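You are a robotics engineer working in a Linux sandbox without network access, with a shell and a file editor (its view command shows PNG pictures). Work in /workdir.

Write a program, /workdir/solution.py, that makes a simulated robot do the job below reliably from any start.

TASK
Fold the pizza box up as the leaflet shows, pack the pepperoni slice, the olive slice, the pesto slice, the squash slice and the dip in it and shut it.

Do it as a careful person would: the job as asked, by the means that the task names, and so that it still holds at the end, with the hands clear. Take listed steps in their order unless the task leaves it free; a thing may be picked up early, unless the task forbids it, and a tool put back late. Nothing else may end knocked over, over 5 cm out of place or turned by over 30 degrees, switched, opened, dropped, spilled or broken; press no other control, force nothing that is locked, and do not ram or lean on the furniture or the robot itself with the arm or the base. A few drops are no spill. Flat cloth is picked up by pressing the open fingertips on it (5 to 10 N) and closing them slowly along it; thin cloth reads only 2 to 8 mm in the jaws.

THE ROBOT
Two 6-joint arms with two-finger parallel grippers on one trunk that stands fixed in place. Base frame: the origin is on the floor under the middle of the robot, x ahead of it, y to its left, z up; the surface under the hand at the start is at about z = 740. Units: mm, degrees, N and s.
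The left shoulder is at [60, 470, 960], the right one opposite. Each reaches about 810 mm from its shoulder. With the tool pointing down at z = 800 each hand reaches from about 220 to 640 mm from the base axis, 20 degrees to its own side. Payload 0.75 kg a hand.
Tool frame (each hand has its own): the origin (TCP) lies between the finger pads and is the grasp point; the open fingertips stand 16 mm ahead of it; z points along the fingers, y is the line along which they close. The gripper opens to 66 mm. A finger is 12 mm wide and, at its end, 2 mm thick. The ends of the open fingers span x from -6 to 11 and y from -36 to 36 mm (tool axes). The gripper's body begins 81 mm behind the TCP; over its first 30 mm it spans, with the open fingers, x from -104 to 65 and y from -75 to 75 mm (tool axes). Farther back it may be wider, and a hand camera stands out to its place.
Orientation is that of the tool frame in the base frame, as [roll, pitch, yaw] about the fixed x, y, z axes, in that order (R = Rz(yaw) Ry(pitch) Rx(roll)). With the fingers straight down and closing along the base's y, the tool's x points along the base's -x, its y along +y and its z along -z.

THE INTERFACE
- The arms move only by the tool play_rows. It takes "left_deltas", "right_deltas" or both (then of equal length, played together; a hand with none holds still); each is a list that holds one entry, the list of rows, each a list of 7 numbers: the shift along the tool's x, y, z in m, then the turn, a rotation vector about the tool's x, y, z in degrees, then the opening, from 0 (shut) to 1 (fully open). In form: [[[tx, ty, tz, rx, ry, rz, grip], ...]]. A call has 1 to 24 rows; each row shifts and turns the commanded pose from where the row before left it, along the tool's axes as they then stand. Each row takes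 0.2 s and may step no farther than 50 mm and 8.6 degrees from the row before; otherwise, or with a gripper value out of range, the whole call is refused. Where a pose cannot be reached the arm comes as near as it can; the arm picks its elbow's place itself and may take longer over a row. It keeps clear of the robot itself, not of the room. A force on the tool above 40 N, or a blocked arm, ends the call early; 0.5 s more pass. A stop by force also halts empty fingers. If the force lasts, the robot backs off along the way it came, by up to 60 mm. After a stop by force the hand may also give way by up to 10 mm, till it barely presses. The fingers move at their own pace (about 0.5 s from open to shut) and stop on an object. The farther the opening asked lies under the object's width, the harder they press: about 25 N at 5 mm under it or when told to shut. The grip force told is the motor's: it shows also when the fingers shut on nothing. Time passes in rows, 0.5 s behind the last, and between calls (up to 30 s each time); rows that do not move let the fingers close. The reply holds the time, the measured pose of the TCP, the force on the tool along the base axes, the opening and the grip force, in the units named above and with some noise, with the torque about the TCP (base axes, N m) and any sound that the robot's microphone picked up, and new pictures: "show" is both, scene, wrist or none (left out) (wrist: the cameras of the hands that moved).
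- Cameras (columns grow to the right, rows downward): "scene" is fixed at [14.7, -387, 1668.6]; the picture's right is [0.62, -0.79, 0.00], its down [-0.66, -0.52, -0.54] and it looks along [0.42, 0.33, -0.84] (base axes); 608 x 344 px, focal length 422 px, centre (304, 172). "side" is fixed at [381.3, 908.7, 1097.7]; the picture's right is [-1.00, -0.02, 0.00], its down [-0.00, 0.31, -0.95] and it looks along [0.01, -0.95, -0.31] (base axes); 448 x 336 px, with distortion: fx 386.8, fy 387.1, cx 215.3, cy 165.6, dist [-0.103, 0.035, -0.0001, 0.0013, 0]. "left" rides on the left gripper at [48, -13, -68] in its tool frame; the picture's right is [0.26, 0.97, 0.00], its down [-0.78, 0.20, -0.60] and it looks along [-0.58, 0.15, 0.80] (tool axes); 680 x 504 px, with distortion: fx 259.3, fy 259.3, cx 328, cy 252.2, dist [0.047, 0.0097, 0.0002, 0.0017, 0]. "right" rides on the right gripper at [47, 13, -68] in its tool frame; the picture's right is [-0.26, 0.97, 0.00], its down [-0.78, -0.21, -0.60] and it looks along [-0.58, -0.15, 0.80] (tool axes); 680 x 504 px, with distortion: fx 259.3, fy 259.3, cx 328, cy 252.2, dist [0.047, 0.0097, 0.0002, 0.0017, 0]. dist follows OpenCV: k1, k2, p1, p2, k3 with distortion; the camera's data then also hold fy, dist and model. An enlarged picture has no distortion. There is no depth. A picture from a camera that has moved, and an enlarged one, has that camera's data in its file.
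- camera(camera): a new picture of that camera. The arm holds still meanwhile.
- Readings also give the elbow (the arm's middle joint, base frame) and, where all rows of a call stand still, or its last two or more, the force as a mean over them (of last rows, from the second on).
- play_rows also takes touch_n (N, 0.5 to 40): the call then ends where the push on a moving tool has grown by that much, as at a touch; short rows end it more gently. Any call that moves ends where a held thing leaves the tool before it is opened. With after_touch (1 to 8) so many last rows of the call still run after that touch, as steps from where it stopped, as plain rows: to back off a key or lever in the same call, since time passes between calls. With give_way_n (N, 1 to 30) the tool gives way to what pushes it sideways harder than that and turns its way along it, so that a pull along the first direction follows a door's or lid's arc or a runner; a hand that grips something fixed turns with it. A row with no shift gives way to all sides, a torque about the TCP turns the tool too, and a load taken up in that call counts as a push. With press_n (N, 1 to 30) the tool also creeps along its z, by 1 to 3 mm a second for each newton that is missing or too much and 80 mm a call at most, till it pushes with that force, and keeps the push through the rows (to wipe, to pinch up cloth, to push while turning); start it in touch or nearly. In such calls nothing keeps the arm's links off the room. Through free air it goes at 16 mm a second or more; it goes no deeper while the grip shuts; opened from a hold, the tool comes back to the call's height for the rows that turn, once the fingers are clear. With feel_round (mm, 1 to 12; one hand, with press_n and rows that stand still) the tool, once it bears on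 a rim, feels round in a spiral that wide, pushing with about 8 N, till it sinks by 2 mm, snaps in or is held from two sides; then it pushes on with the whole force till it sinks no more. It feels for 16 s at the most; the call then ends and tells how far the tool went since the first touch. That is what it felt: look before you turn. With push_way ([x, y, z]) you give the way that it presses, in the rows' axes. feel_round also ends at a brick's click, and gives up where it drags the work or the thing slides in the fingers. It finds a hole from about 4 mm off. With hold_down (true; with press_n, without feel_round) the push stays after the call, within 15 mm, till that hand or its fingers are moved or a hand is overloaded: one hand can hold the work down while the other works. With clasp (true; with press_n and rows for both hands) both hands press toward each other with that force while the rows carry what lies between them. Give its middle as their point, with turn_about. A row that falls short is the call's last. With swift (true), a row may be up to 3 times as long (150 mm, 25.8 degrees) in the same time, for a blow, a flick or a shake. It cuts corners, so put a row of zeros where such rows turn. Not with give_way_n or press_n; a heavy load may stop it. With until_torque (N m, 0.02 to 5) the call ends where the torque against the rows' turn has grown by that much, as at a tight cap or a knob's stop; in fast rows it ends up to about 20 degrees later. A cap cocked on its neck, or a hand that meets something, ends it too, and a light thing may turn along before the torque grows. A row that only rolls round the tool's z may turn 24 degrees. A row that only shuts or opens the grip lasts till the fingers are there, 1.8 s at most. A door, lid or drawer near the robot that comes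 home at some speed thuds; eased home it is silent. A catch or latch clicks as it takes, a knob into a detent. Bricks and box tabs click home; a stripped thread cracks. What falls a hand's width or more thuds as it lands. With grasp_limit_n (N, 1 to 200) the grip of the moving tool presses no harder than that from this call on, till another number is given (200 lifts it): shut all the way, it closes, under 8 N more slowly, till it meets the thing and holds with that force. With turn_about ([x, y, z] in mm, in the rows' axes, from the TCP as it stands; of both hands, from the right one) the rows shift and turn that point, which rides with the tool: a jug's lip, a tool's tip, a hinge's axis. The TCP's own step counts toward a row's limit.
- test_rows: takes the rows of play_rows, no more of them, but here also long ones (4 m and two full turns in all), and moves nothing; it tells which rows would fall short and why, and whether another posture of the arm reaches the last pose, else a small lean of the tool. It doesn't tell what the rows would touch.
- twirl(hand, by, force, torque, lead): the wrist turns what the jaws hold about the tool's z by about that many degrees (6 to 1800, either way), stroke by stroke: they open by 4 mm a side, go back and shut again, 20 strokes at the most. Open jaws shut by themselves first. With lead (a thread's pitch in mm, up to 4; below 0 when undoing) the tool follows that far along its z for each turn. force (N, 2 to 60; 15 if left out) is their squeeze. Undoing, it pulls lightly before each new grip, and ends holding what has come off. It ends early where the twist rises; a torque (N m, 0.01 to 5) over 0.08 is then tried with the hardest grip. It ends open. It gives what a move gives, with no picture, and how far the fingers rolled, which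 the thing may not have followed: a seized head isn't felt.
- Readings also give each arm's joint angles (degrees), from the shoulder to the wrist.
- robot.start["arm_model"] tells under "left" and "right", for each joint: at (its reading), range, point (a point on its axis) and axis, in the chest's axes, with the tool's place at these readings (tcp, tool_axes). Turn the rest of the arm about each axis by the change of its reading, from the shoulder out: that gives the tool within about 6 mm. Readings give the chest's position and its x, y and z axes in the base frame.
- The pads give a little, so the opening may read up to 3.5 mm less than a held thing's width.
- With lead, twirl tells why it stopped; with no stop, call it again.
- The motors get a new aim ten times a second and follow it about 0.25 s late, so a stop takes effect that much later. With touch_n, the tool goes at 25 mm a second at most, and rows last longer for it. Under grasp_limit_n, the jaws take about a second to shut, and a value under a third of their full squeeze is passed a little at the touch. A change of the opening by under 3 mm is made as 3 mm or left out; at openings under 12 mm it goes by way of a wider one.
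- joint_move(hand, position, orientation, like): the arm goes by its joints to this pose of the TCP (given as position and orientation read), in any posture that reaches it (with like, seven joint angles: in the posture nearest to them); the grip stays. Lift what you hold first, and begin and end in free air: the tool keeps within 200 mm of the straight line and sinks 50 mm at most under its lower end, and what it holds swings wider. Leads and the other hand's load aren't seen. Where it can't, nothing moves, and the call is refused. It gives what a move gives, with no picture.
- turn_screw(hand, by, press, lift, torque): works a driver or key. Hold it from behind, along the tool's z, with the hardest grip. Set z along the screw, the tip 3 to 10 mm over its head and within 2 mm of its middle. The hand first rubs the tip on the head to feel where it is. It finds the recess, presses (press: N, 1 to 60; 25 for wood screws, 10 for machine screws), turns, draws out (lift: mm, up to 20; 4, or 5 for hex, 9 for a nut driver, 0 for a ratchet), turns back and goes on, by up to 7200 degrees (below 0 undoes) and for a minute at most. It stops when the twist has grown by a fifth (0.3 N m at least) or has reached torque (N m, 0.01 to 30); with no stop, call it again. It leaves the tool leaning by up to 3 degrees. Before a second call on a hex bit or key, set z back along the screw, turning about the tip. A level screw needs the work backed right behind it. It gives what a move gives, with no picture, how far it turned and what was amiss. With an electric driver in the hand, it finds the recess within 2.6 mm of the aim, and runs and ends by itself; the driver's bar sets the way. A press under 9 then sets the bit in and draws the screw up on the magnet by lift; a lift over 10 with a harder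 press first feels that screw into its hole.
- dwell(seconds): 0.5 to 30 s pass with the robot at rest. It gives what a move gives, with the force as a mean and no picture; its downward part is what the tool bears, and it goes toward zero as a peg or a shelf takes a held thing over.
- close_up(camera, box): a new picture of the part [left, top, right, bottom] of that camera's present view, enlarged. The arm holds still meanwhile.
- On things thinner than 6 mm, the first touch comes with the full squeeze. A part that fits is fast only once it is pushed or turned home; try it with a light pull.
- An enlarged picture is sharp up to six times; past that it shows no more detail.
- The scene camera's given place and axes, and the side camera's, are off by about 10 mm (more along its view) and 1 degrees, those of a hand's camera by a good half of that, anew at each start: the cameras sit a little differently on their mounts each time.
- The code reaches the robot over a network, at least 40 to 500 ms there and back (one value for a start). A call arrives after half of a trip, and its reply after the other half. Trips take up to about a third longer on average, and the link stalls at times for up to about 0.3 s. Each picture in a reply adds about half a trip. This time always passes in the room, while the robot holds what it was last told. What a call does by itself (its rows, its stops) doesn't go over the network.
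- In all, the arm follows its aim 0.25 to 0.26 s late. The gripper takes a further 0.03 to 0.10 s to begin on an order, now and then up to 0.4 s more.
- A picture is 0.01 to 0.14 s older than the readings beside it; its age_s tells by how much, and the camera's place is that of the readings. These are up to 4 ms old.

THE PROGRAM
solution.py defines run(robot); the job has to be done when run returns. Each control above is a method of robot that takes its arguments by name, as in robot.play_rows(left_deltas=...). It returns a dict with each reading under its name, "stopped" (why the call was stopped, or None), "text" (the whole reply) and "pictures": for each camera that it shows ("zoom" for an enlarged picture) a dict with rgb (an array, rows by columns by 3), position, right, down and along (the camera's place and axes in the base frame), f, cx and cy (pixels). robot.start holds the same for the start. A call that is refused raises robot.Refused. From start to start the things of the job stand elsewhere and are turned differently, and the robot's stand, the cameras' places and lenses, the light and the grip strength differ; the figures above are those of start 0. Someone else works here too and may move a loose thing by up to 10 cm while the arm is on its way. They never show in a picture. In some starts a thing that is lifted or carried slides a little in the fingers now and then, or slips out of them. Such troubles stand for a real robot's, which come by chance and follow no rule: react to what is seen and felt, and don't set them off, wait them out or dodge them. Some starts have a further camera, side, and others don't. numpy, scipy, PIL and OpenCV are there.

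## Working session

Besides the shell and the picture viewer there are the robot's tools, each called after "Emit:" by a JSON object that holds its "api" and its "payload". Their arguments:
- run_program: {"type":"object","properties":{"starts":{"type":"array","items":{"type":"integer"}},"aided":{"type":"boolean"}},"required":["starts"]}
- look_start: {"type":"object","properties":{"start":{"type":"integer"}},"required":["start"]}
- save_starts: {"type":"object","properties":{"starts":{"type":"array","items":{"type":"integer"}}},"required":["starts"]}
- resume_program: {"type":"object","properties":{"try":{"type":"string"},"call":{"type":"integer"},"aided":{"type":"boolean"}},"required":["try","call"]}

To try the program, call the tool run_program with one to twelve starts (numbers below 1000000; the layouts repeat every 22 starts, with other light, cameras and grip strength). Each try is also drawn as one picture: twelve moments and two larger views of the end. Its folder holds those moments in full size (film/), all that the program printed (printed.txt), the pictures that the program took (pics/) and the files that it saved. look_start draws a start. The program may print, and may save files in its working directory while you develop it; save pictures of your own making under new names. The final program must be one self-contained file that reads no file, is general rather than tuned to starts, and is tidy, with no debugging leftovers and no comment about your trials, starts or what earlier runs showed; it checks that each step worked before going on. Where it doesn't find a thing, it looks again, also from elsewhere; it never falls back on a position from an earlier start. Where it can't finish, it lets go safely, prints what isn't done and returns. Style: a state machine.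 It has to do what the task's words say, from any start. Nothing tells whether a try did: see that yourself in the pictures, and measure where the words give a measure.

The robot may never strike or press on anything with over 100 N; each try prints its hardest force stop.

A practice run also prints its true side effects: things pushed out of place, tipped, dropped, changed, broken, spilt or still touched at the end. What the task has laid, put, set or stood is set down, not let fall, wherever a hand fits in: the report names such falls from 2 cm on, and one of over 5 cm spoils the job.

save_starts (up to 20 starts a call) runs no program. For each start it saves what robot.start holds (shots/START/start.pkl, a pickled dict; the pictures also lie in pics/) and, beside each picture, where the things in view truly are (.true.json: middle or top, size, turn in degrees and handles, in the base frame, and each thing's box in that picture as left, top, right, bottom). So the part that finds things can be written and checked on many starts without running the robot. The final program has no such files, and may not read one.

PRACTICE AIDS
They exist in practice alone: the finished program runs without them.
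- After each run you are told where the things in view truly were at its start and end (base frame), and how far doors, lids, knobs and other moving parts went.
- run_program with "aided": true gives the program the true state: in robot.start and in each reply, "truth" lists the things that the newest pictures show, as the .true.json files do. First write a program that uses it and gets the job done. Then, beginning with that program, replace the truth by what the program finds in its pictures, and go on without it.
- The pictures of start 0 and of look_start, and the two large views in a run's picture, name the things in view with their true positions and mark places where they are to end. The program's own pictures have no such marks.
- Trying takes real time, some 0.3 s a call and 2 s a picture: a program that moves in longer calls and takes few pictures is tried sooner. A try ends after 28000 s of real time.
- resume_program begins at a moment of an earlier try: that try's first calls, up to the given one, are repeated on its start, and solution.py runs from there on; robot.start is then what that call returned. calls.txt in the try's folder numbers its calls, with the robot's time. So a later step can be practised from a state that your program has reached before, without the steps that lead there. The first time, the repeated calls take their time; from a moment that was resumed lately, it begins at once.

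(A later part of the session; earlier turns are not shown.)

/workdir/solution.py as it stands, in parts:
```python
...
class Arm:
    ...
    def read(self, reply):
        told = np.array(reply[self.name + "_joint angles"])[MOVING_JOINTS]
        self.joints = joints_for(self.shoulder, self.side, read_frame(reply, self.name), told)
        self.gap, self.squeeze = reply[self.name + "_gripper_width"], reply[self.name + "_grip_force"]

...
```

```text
truly, at the start (base frame, mm): pizza box middle [392.0, 27.0, 741.0], turned 15.0 degrees; pepperoni slice middle [326.0, -257.0, 759.0], turned -94.0 degrees; pizza box inside top [392.0, 28.0, 742.0], turned 15.0 degrees; olive slice middle [324.0, -347.0, 759.0], turned -92.0 degrees; pesto slice middle [434.0, -260.0, 759.0], turned -89.0 degrees; squash slice middle [432.0, -350.0, 759.0], turned -93.0 degrees; dip middle [535.0, -307.0, 760.0], turned -91.0 degrees; pizza box left side middle [280.0, -3.0, 741.0], turned to 0.0 degrees (shut 90.0, open 0.0); pizza box front wall middle [423.0, -90.0, 741.0], turned to -0.0 degrees (shut 90.0, open 0.0); pizza box left front ear middle [311.0, -121.0, 741.0], turned to -0.0 degrees (shut 90.0, open 0.0); pizza box wall top middle [431.0, -117.0, 741.0], turned to -0.0 degrees (shut 90.0, open 0.0); pizza box back wall middle [361.0, 144.0, 741.0], turned to -0.0 degrees (shut 90.0, open 0.0); pizza box left back ear middle [249.0, 113.0, 741.0], turned to 0.0 degrees (shut 90.0, open 0.0); pizza box inner wall middle [438.0, -144.0, 741.0], turned to -0.0 degrees (shut 90.0, open 0.0); pizza box right side middle [505.0, 57.0, 741.0], turned to 0.0 degrees (shut 90.0, open 0.0); serving board middle [430.0, -305.0, 745.0], turned -91.0 degrees
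truly, at the end (base frame, mm): pizza box middle [400.0, -93.0, 741.0], turned 2.0 degrees; pepperoni slice middle [360.0, -35.0, 751.0], turned -88.0 degrees; pizza box inside top [400.0, -91.0, 742.0], turned 2.0 degrees; olive slice middle [360.0, -147.0, 751.0], turned -86.0 degrees; pesto slice middle [440.0, -33.0, 751.0], turned -91.0 degrees; squash slice middle [443.0, -144.0, 751.0], turned -86.0 degrees; dip middle [403.0, -89.0, 753.0], turned -180.0 degrees; pizza box wall top middle [404.0, -186.0, 792.0], turned to 91.7 degrees (shut 90.0, open 0.0); serving board middle [430.0, -305.0, 745.0], turned -91.0 degrees; pizza box left front ear middle [342.0, -188.0, 766.0], turned to 89.6 degrees (shut 90.0, open 0.0); pizza box front wall middle [404.0, -188.0, 767.0], turned to 89.5 degrees (shut 90.0, open 0.0); pizza box inner wall middle [404.0, -182.0, 767.0], turned to 87.5 degrees (shut 90.0, open 0.0); pizza box lid flap middle [403.0, -178.0, 764.0], turned to 85.5 degrees (shut 90.0, open 0.0); pizza box right front ear middle [466.0, -183.0, 767.0], turned to 89.6 degrees (shut 90.0, open 0.0); pizza box left side middle [309.0, -96.0, 767.0], turned to 90.1 degrees (shut 90.0, open 0.0); pizza box lid middle [400.0, -86.0, 789.0], turned to 94.3 degrees (shut 90.0, open 0.0)
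truly, parts that move: pizza box left side turns from 90 (shut) to 0 (open) degrees: 0 at the start, 0 to 142.4 on the way, 90.1 at the end; pizza box front wall turns from 90 (shut) to 0 (open) degrees: -0 at the start, -0.1 to 90.7 on the way, 89.5 at the end; pizza box left front ear turns from 90 (shut) to 0 (open) degrees: -0 at the start, -13.4 to 165.9 on the way, 89.6 at the end; pizza box wall top turns from 90 (shut) to 0 (open) degrees: -0 at the start, -0.2 to 92.4 on the way, 91.7 at the end; pizza box back wall turns from 90 (shut) to 0 (open) degrees: -0 at the start, -1.2 to 87.7 on the way, 87.7 at the end; pizza box left back ear turns from 90 (shut) to 0 (open) degrees: 0 at the start, -13.4 to 167.6 on the way, 89.5 at the end; pizza box inner wall turns from 90 (shut) to 0 (open) degrees: -0 at the start, -0 to 109.5 on the way, 87.5 at the end; pizza box right side turns from 90 (shut) to 0 (open) degrees: 0 at the start, 0 to 135.8 on the way, 89.4 at the end
The box is folded, packed and shut.

start 217: the program ran to its end; ended at 1306 s after 564 calls; force stops 0; side effects: none; picture: runs/076_start217/film.png
truly, at the start (base frame, mm): pizza box middle [358.0, -4.0, 741.0], turned -22.0 degrees; pepperoni slice middle [280.0, -272.0, 759.0], turned -87.0 degrees; pizza box inside top [358.0, -3.0, 743.0], turned -22.0 degrees; olive slice middle [288.0, -362.0, 759.0], turned -86.0 degrees; pesto slice middle [388.0, -263.0, 759.0], turned -82.0 degrees; squash slice middle [395.0, -353.0, 759.0], turned -86.0 degrees; dip middle [493.0, -299.0, 760.0], turned -85.0 degrees; pizza box left side middle [250.0, 41.0, 741.0], turned to 0.0 degrees (shut 90.0, open 0.0); pizza box back wall middle [404.0, 108.0, 741.0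], turned to 0.0 degrees (shut 90.0, open 0.0); pizza box right side middle [465.0, -49.0, 741.0], turned to 0.0 degrees (shut 90.0, open 0.0); pizza box front wall middle [311.0, -116.0, 741.0], turned to -0.0 degrees (shut 90.0, open 0.0); serving board middle [389.0, -308.0, 745.0], turned -85.0 degrees; pizza box wall top middle [301.0, -142.0, 741.0], turned to 0.0 degrees (shut 90.0, open 0.0); pizza box left back ear middle [296.0, 152.0, 741.0], turned to 0.0 degrees (shut 90.0, open 0.0); pizza box left front ear middle [203.0, -72.0, 741.0], turned to -0.0 degrees (shut 90.0, open 0.0); pizza box right back ear middle [511.0, 63.0, 741.0], turned to 0.0 degrees (shut 90.0, open 0.0)
truly, at the end (base frame, mm): pizza box middle [400.0, -80.0, 741.0], turned 1.0 degrees; pepperoni slice middle [357.0, -16.0, 751.0], turned -90.0 degrees; pizza box inside top [400.0, -78.0, 742.0], turned 1.0 degrees; olive slice middle [361.0, -130.0, 751.0], turned -86.0 degrees; pesto slice middle [441.0, -17.0, 751.0], turned -93.0 degrees; squash slice middle [442.0, -130.0, 751.0], turned -84.0 degrees; dip middle [401.0, -71.0, 753.0], turned -173.0 degrees; serving board middle [389.0, -308.0, 745.0], turned -85.0 degrees; pizza box wall top middle [402.0, -173.0, 792.0], turned to 91.8 degrees (shut 90.0, open 0.0); pizza box left front ear middle [340.0, -174.0, 767.0], turned to 89.6 degrees (shut 90.0, open 0.0); pizza box front wall middle [402.0, -176.0, 767.0], turned to 89.5 degrees (shut 90.0, open 0.0); pizza box lid flap middle [402.0, -166.0, 772.0], turned to 87.6 degrees (shut 90.0, open 0.0); pizza box inner wall middle [402.0, -169.0, 767.0], turned to 87.4 degrees (shut 90.0, open 0.0); pizza box right front ear middle [464.0, -172.0, 767.0], turned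 to 89.6 degrees (shut 90.0, open 0.0); pizza box left lid wing middle [313.0, -79.0, 772.0], turned to 90.6 degrees (shut 90.0, open 0.0); pizza box lid middle [400.0, -73.0, 792.0], turned to 92.1 degrees (shut 90.0, open 0.0)
truly, parts that move: pizza box left side turns from 90 (shut) to 0 (open) degrees: 0 at the start, 0 to 139.6 on the way, 89.5 at the end; pizza box back wall turns from 90 (shut) to 0 (open) degrees: 0 at the start, -1.2 to 27.3 on the way, 27 at the end; pizza box right side turns from 90 (shut) to 0 (open) degrees: 0 at the start, 0 to 137.5 on the way, 89.3 at the end; pizza box front wall turns from 90 (shut) to 0 (open) degrees: -0 at the start, -0.1 to 90.7 on the way, 89.5 at the end; pizza box wall top turns from 90 (shut) to 0 (open) degrees: 0 at the start, -0.1 to 91.8 on the way, 91.8 at the end; pizza box left back ear turns from 90 (shut) to 0 (open) degrees: 0 at the start, -7.7 to 167.5 on the way, 90.1 at the end; pizza box left front ear turns from 90 (shut) to 0 (open) degrees: -0 at the start, -7.7 to 169.3 on the way, 89.6 at the end; pizza box right back ear turns from 90 (shut) to 0 (open) degrees: 0 at the start, -3.5 to 166.1 on the way, 89.4 at the end
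The box is folded, packed and shut.

start 218: the program ran to its end; ended at 1365 s after 605 calls; force stops 0; side effects: none; picture: runs/076_start218/film.png
truly, at the start (base frame, mm): pizza box middle [430.0, 21.0, 741.0], turned 14.0 degrees; pepperoni slice middle [294.0, -280.0, 759.0], turned -95.0 degrees; pizza box inside top [429.0, 23.0, 742.0], turned 14.0 degrees; olive slice middle [289.0, -370.0, 759.0], turned -94.0 degrees; pesto slice middle [401.0, -285.0, 759.0], turned -90.0 degrees; squash slice middle [397.0, -375.0, 759.0], turned -94.0 degrees; dip middle [501.0, -335.0, 760.0], turned -93.0 degrees; pizza box left side middle [316.0, -6.0, 741.0], turned to 0.0 degrees (shut 90.0, open 0.0); pizza box left front ear middle [345.0, -125.0, 741.0], turned to -0.0 degrees (shut 90.0, open 0.0); pizza box left back ear middle [288.0, 111.0, 741.0], turned to 0.0 degrees (shut 90.0, open 0.0); serving board middle [396.0, -330.0, 745.0], turned -93.0 degrees; pizza box front wall middle [458.0, -96.0, 741.0], turned to -0.0 degrees (shut 90.0, open 0.0); pizza box back wall middle [401.0, 139.0, 741.0], turned to -0.0 degrees (shut 90.0, open 0.0); pizza box wall top middle [465.0, -124.0, 741.0], turned to -0.0 degrees (shut 90.0, open 0.0); pizza box inner wall middle [471.0, -151.0, 741.0], turned to 0.0 degrees (shut 90.0, open 0.0); pizza box left lid wing middle [269.0, 230.0, 741.0], turned to 0.0 degrees (shut 90.0, open 0.0)
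truly, at the end (base frame, mm): pizza box middle [404.0, -78.0, 741.0], turned 4.0 degrees; pepperoni slice middle [359.0, -17.0, 751.0], turned -88.0 degrees; pizza box inside top [404.0, -76.0, 742.0], turned 4.0 degrees; olive slice middle [365.0, -132.0, 751.0], turned -86.0 degrees; pesto slice middle [438.0, -12.0, 751.0], turned -91.0 degrees; squash slice middle [449.0, -127.0, 751.0], turned -81.0 degrees; dip middle [402.0, -74.0, 753.0], turned 180.0 degrees; serving board middle [396.0, -330.0, 745.0], turned -93.0 degrees; pizza box wall top middle [410.0, -171.0, 792.0], turned to 92.5 degrees (shut 90.0, open 0.0); pizza box left front ear middle [347.0, -175.0, 767.0], turned to 89.6 degrees (shut 90.0, open 0.0); pizza box front wall middle [410.0, -174.0, 767.0], turned to 89.5 degrees (shut 90.0, open 0.0); pizza box inner wall middle [409.0, -167.0, 767.0], turned to 86.7 degrees (shut 90.0, open 0.0); pizza box lid flap middle [409.0, -163.0, 764.0], turned to 85.6 degrees (shut 90.0, open 0.0); pizza box right front ear middle [472.0, -167.0, 767.0], turned to 89.6 degrees (shut 90.0, open 0.0); pizza box left side middle [312.0, -84.0, 767.0], turned to 89.5 degrees (shut 90.0, open 0.0); pizza box left lid wing middle [317.0, -80.0, 768.0], turned to 90.7 degrees (shut 90.0, open 0.0)
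truly, parts that move: pizza box left side turns from 90 (shut) to 0 (open) degrees: 0 at the start, 0 to 139 on the way, 89.5 at the end; pizza box left front ear turns from 90 (shut) to 0 (open) degrees: -0 at the start, -6.4 to 169.2 on the way, 89.6 at the end; pizza box left back ear turns from 90 (shut) to 0 (open) degrees: 0 at the start, -6.4 to 166.6 on the way, 89.6 at the end; pizza box front wall turns from 90 (shut) to 0 (open) degrees: -0 at the start, -0.1 to 91.2 on the way, 89.5 at the end; pizza box back wall turns from 90 (shut) to 0 (open) degrees: -0 at the start, -1.2 to 87.7 on the way, 87.7 at the end; pizza box wall top turns from 90 (shut) to 0 (open) degrees: -0 at the start, -0.1 to 92.6 on the way, 92.5 at the end; pizza box inner wall turns from 90 (shut) to 0 (open) degrees: 0 at the start, 0 to 108.7 on the way, 86.7 at the end; pizza box left lid wing turns from 90 (shut) to 0 (open) degrees: 0 at the start, 0 to 172 on the way, 90.7 at the end
The box is folded, packed and shut.

start 219: the program ran to its end; ended at 992 s after 501 calls; force stops 0; side effects: none; picture: runs/076_start219/film.png
truly, at the start (base frame, mm): pizza box middle [456.0, 9.0, 741.0], turned 5.0 degrees; pepperoni slice middle [283.0, -259.0, 759.0], turned -92.0 degrees; pizza box inside top [455.0, 10.0, 742.0], turned 5.0 degrees; olive slice middle [284.0, -349.0, 759.0], turned -90.0 degrees; pesto slice middle [391.0, -258.0, 759.0], turned -87.0 degrees; squash slice middle [392.0, -348.0, 759.0], turned -91.0 degrees; dip middle [493.0, -301.0, 760.0], turned -89.0 degrees; pizza box left side middle [339.0, -1.0, 741.0], turned to 0.0 degrees (shut 90.0, open 0.0); pizza box left front ear middle [350.0, -123.0, 741.0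], turned to -0.0 degrees (shut 90.0, open 0.0); pizza box left back ear middle [329.0, 119.0, 741.0], turned to 0.0 degrees (shut 90.0, open 0.0); serving board middle [388.0, -303.0, 745.0], turned -89.0 degrees; pizza box front wall middle [466.0, -112.0, 741.0], turned to -0.0 degrees (shut 90.0, open 0.0); pizza box wall top middle [469.0, -140.0, 741.0], turned to -0.0 degrees (shut 90.0, open 0.0); pizza box back wall middle [445.0, 129.0, 741.0], turned to -0.0 degrees (shut 90.0, open 0.0); pizza box inner wall middle [471.0, -167.0, 741.0], turned to 0.0 degrees (shut 90.0, open 0.0); pizza box left lid wing middle [328.0, 240.0, 741.0], turned to 0.0 degrees (shut 90.0, open 0.0)
truly, at the end (base frame, mm): pizza box middle [398.0, -80.0, 741.0], turned 3.0 degrees; pepperoni slice middle [352.0, -19.0, 751.0], turned -86.0 degrees; pizza box inside top [398.0, -79.0, 742.0], turned 3.0 degrees; olive slice middle [358.0, -133.0, 751.0], turned -85.0 degrees; pesto slice middle [433.0, -18.0, 751.0], turned -91.0 degrees; squash slice middle [441.0, -130.0, 751.0], turned -84.0 degrees; dip middle [398.0, -74.0, 753.0], turned -177.0 degrees; serving board middle [388.0, -303.0, 745.0], turned -89.0 degrees; pizza box wall top middle [403.0, -173.0, 792.0], turned to 91.1 degrees (shut 90.0, open 0.0); pizza box left front ear middle [340.0, -176.0, 767.0], turned to 89.6 degrees (shut 90.0, open 0.0); pizza box front wall middle [403.0, -176.0, 767.0], turned to 89.5 degrees (shut 90.0, open 0.0); pizza box lid flap middle [402.0, -166.0, 773.0], turned to 88.1 degrees (shut 90.0, open 0.0); pizza box inner wall middle [402.0, -170.0, 767.0], turned to 88.0 degrees (shut 90.0, open 0.0); pizza box right front ear middle [465.0, -170.0, 767.0], turned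 to 89.6 degrees (shut 90.0, open 0.0); pizza box left lid wing middle [310.0, -83.0, 773.0], turned to 88.8 degrees (shut 90.0, open 0.0); pizza box left side middle [306.0, -85.0, 767.0], turned to 89.5 degrees (shut 90.0, open 0.0)
truly, parts that move: pizza box left side turns from 90 (shut) to 0 (open) degrees: 0 at the start, 0 to 137.6 on the way, 89.5 at the end; pizza box left front ear turns from 90 (shut) to 0 (open) degrees: -0 at the start, -3.7 to 168.5 on the way, 89.6 at the end; pizza box left back ear turns from 90 (shut) to 0 (open) degrees: 0 at the start, -3.7 to 168.7 on the way, 91.7 at the end; pizza box front wall turns from 90 (shut) to 0 (open) degrees: -0 at the start, -0.1 to 91 on the way, 89.5 at the end; pizza box wall top turns from 90 (shut) to 0 (open) degrees: -0 at the start, -0.1 to 91.5 on the way, 91.1 at the end; pizza box back wall turns from 90 (shut) to 0 (open) degrees: -0 at the start, -1.2 to 27.1 on the way, 26.7 at the end; pizza box inner wall turns from 90 (shut) to 0 (open) degrees: 0 at the start, 0 to 109.7 on the way, 88 at the end; pizza box left lid wing turns from 90 (shut) to 0 (open) degrees: 0 at the start, 0 to 172 on the way, 88.8 at the end
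The box is folded, packed and shut.

start 220: the program ran to its end; ended at 1426 s after 679 calls; force stops 1, the hardest at 40 N; side effects: none; picture: runs/076_start220/film.png
truly, at the start (base frame, mm): pizza box middle [361.0, 43.0, 741.0], turned -17.0 degrees; pepperoni slice middle [360.0, -287.0, 759.0], turned -95.0 degrees; pizza box inside top [362.0, 44.0, 742.0], turned -17.0 degrees; olive slice middle [356.0, -377.0, 759.0], turned -94.0 degrees; pesto slice middle [468.0, -292.0, 759.0], turned -90.0 degrees; squash slice middle [464.0, -382.0, 759.0], turned -94.0 degrees; dip middle [568.0, -341.0, 760.0], turned -93.0 degrees; pizza box front wall middle [325.0, -73.0, 741.0], turned to -0.0 degrees (shut 90.0, open 0.0); pizza box left side middle [250.0, 78.0, 741.0], turned to 0.0 degrees (shut 90.0, open 0.0); pizza box right side middle [473.0, 8.0, 741.0], turned to 0.0 degrees (shut 90.0, open 0.0); pizza box wall top middle [317.0, -99.0, 741.0], turned to -0.0 degrees (shut 90.0, open 0.0); pizza box back wall middle [397.0, 158.0, 741.0], turned to -0.0 degrees (shut 90.0, open 0.0); pizza box left front ear middle [214.0, -39.0, 741.0], turned to -0.0 degrees (shut 90.0, open 0.0); pizza box inner wall middle [308.0, -126.0, 741.0], turned to 0.0 degrees (shut 90.0, open 0.0); pizza box right front ear middle [436.0, -108.0, 741.0], turned to -0.0 degrees (shut 90.0, open 0.0); pizza box left back ear middle [286.0, 192.0, 741.0], turned to 0.0 degrees (shut 90.0, open 0.0)
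truly, at the end (base frame, mm): pizza box middle [400.0, -74.0, 741.0], turned 3.0 degrees; pepperoni slice middle [355.0, -13.0, 751.0], turned -89.0 degrees; pizza box inside top [400.0, -72.0, 742.0], turned 3.0 degrees; olive slice middle [360.0, -128.0, 751.0], turned -84.0 degrees; pesto slice middle [437.0, -10.0, 751.0], turned -90.0 degrees; squash slice middle [441.0, -121.0, 751.0], turned -84.0 degrees; dip middle [401.0, -67.0, 753.0], turned -180.0 degrees; pizza box wall top middle [405.0, -167.0, 792.0], turned to 89.0 degrees (shut 90.0, open 0.0); serving board middle [463.0, -336.0, 745.0], turned -93.0 degrees; pizza box left front ear middle [343.0, -170.0, 767.0], turned to 89.6 degrees (shut 90.0, open 0.0); pizza box front wall middle [405.0, -169.0, 767.0], turned to 89.5 degrees (shut 90.0, open 0.0); pizza box inner wall middle [405.0, -163.0, 767.0], turned to 90.2 degrees (shut 90.0, open 0.0); pizza box lid flap middle [405.0, -159.0, 764.0], turned to 85.7 degrees (shut 90.0, open 0.0); pizza box right front ear middle [467.0, -163.0, 767.0], turned to 89.6 degrees (shut 90.0, open 0.0); pizza box left side middle [309.0, -79.0, 767.0], turned to 89.5 degrees (shut 90.0, open 0.0); pizza box left lid wing middle [313.0, -75.0, 768.0], turned to 89.4 degrees (shut 90.0, open 0.0)
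truly, parts that move: pizza box front wall turns from 90 (shut) to 0 (open) degrees: -0 at the start, -0.1 to 101.3 on the way, 89.5 at the end; pizza box left side turns from 90 (shut) to 0 (open) degrees: 0 at the start, 0 to 139 on the way, 89.5 at the end; pizza box right side turns from 90 (shut) to 0 (open) degrees: 0 at the start, 0 to 135.8 on the way, 89.5 at the end; pizza box wall top turns from 90 (shut) to 0 (open) degrees: -0 at the start, -0.1 to 90.3 on the way, 89 at the end; pizza box back wall turns from 90 (shut) to 0 (open) degrees: -0 at the start, -1.1 to 87.8 on the way, 87.8 at the end; pizza box left front ear turns from 90 (shut) to 0 (open) degrees: -0 at the start, -6.5 to 168 on the way, 89.6 at the end; pizza box inner wall turns from 90 (shut) to 0 (open) degrees: 0 at the start, -0.2 to 124.1 on the way, 90.2 at the end; pizza box right front ear turns from 90 (shut) to 0 (open) degrees: -0 at the start, -0.8 to 167.5 on the way, 89.6 at the end
tuck the inner wall in: a move was cut short: stopped in row 2 (right hand): the force on the tool passe
tuck the inner wall in: the box does not slide to its place
tuck the inner wall in: the box does not slide to its place
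tuck the inner wall in: the box is not where it was
The box is folded, packed and shut.

start 221: the program ran to its end; ended at 1374 s after 598 calls; force stops 0; side effects: none; picture: runs/076_start221/film.png
truly, at the start (base frame, mm): pizza box middle [390.0, -12.0, 741.0], turned -21.0 degrees; pepperoni slice middle [282.0, -276.0, 759.0], turned -97.0 degrees; pizza box inside top [390.0, -11.0, 742.0], turned -21.0 degrees; olive slice middle [275.0, -365.0, 759.0], turned -95.0 degrees; pesto slice middle [389.0, -284.0, 759.0], turned -92.0 degrees; squash slice middle [383.0, -374.0, 759.0], turned -96.0 degrees; dip middle [488.0, -337.0, 760.0], turned -94.0 degrees; pizza box left front ear middle [238.0, -85.0, 741.0], turned to -0.0 degrees (shut 90.0, open 0.0); pizza box left side middle [280.0, 29.0, 741.0], turned to 0.0 degrees (shut 90.0, open 0.0); pizza box front wall middle [347.0, -126.0, 741.0], turned to -0.0 degrees (shut 90.0, open 0.0); pizza box wall top middle [337.0, -152.0, 741.0], turned to -0.0 degrees (shut 90.0, open 0.0); pizza box inner wall middle [327.0, -178.0, 741.0], turned to 0.0 degrees (shut 90.0, open 0.0); serving board middle [383.0, -328.0, 745.0], turned -94.0 degrees; pizza box left back ear middle [323.0, 141.0, 741.0], turned to 0.0 degrees (shut 90.0, open 0.0); pizza box right front ear middle [455.0, -168.0, 741.0], turned to -0.0 degrees (shut 90.0, open 0.0); pizza box back wall middle [432.0, 101.0, 741.0], turned to -0.0 degrees (shut 90.0, open 0.0)
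truly, at the end (base frame, mm): pizza box middle [399.0, -74.0, 741.0], turned 2.0 degrees; pepperoni slice middle [355.0, -13.0, 751.0], turned -89.0 degrees; pizza box inside top [399.0, -73.0, 742.0], turned 2.0 degrees; olive slice middle [362.0, -127.0, 751.0], turned -83.0 degrees; pesto slice middle [438.0, -12.0, 751.0], turned -91.0 degrees; squash slice middle [441.0, -122.0, 751.0], turned -87.0 degrees; dip middle [398.0, -69.0, 753.0], turned 178.0 degrees; serving board middle [383.0, -328.0, 745.0], turned -94.0 degrees; pizza box wall top middle [403.0, -167.0, 792.0], turned to 93.0 degrees (shut 90.0, open 0.0); pizza box left front ear middle [340.0, -170.0, 767.0], turned to 89.6 degrees (shut 90.0, open 0.0); pizza box front wall middle [403.0, -170.0, 767.0], turned to 89.5 degrees (shut 90.0, open 0.0); pizza box inner wall middle [403.0, -164.0, 767.0], turned to 86.2 degrees (shut 90.0, open 0.0); pizza box lid flap middle [402.0, -160.0, 764.0], turned to 85.5 degrees (shut 90.0, open 0.0); pizza box right front ear middle [465.0, -165.0, 767.0], turned to 89.6 degrees (shut 90.0, open 0.0); pizza box left side middle [308.0, -78.0, 767.0], turned to 89.6 degrees (shut 90.0, open 0.0); pizza box lid middle [399.0, -68.0, 789.0], turned to 94.3 degrees (shut 90.0, open 0.0)
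truly, parts that move: pizza box left front ear turns from 90 (shut) to 0 (open) degrees: -0 at the start, -3.9 to 168.3 on the way, 89.6 at the end; pizza box left side turns from 90 (shut) to 0 (open) degrees: 0 at the start, -0.1 to 137.8 on the way, 89.6 at the end; pizza box front wall turns from 90 (shut) to 0 (open) degrees: -0 at the start, -0.1 to 90.9 on the way, 89.5 at the end; pizza box wall top turns from 90 (shut) to 0 (open) degrees: -0 at the start, -0.1 to 93 on the way, 93 at the end; pizza box inner wall turns from 90 (shut) to 0 (open) degrees: 0 at the start, 0 to 108.7 on the way, 86.2 at the end; pizza box left back ear turns from 90 (shut) to 0 (open) degrees: 0 at the start, -3.9 to 167 on the way, 89.5 at the end; pizza box right front ear turns from 90 (shut) to 0 (open) degrees: -0 at the start, -1.9 to 166.6 on the way, 89.6 at the end; pizza box back wall turns from 90 (shut) to 0 (open) degrees: -0 at the start, -1.2 to 87.7 on the way, 87.7 at the end
The box is folded, packed and shut.
```

```bash
cd /workdir && cmp solution.py dev/final_76.py && echo same && wc -l solution.py && ls runs | tail -15 && python3 -c "import ast;ast.parse(open('solution.py').read());print('ok')" && grep -nE "open\(|imread|imwrite|pickle|truth|np\.load|np\.save" solution.py | head
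```

```text
same
1705 solution.py
073_start204
074_start39
075_start204
076_start210
076_start211
076_start212
076_start213
076_start214
076_start215
076_start216
076_start217
076_start218
076_start219
076_start220
076_start221
ok
```

```bash
cd /workdir && ls runs/076_start220 && cat runs/076_start220/printed.txt | tail -40; for s in 210 211 212 213 214 215 216 217 218 219 221; do echo "== $s"; tail -6 runs/076_start$s/printed.txt; done
```

```text
calls.txt
film
film.png
pics
printed.txt
solution.py
tuck the inner wall in: a move was cut short: stopped in row 2 (right hand): the force on the tool passe
tuck the inner wall in: the box does not slide to its place
tuck the inner wall in: the box does not slide to its place
tuck the inner wall in: the box is not where it was
The box is folded, packed and shut.
== 210
raise the front wall: a move was cut short: stopped in row 10 (right hand): the held thing left the to
The box is folded, packed and shut.
== 211
The box is folded, packed and shut.
== 212
pack the squash slice: the squash slice has been moved
The box is folded, packed and shut.
== 213
The box is folded, packed and shut.
== 214
The box is folded, packed and shut.
== 215
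The box is folded, packed and shut.
== 216
The box is folded, packed and shut.
== 217
The box is folded, packed and shut.
== 218
The box is folded, packed and shut.
== 219
The box is folded, packed and shut.
== 221
The box is folded, packed and shut.
```

View /workdir/runs/076_start220/film.png

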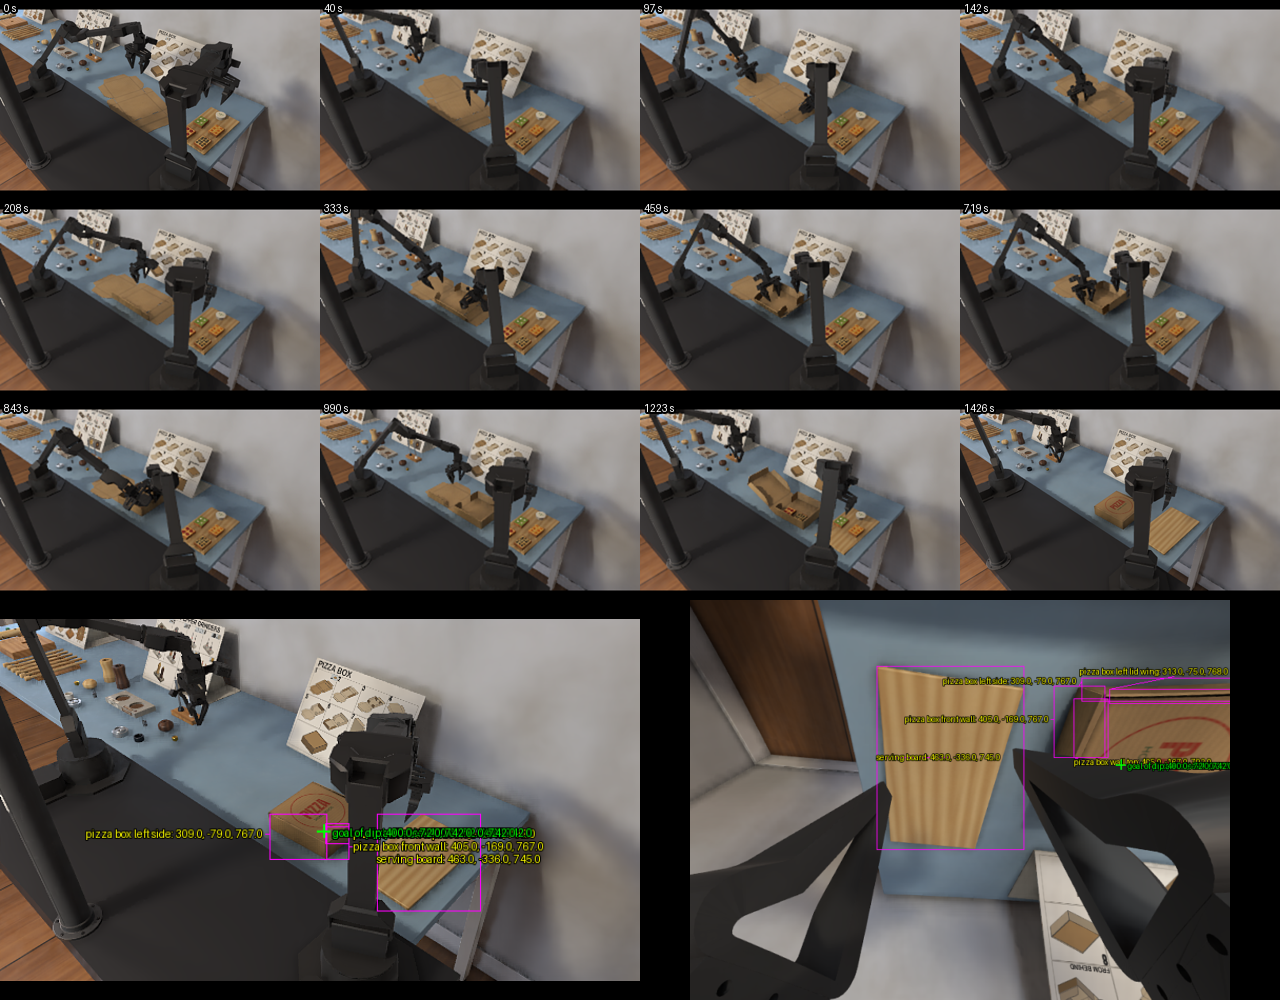

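```bash
cd /workdir && cmp solution.py runs/076_start220/solution.py && echo "same as tried"; grep -nE "#" solution.py | head -40; grep -niE "start [0-9]|trial|earlier run|debug|TODO" solution.py | head
```

```text
same as tried
23:# ---------------------------------------------------------------- geometry
93:# -------------------------------------------------------------- kinematics
138:# ---------------------------------------------------------------- pictures
275:# ----------------------------------------------------------------- the box
462:# ---------------------------------------------------------------- the arms
464:STIFFNESS = np.radians([43.0, 265.0, 227.0, 78.0, 37.0, 10.4])  # N m per degree
465:SAG = np.array([0.0, -0.92, -0.57, 0.0, 0.05, 0.0])  # degrees to aim past a joint's goal for its load
466:FRICTION = np.array([0.06, 0.7, 0.44, 0.2, 0.25, 0.3])  # degrees by which a moving joint trails
679:# ------------------------------------------------------------- calibration
681:# Left-hand views of the blank: x, y, height, facing, tilted toward, tilt.  The right hand's are mirrored.
756:# ----------------------------------------------------------------- folding
761:KEPT_SHARE, SPRING = 0.6, 14.0  # a crease keeps this share of its fold beyond so many degrees
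762:CREASE_STIFFNESS = 2.0  # N mm per degree, of a crease as long as the box
1042:# ---------------------------------------------------------------- the food
1058:MISFIT, HALF_HIDDEN = 0.58, 0.8  # the greatest misfit of a food in full view, and of one between the fingers
1059:CAST = np.array([0.42, 0.6, 1.8])  # an overall shift of the tones by this much rules a match out
1157:# ------------------------------------------------------------------ the job
1172:# A flap's crease and width; the left hand's facing, pitches, roll and viewpoint; where the right hand holds the box;
1173:# the least angle at which the flap may rest, how far to fold it and for how long at each go; the box's station.
1196:    # -- seeing
1299:    # -- holding and moving the box
1348:    # -- steps
1648:# -------------------------------------------------------- the state machine
1662:# In their order.  `creases` are those that a state may leave at any of several angles if it is cut short.
```

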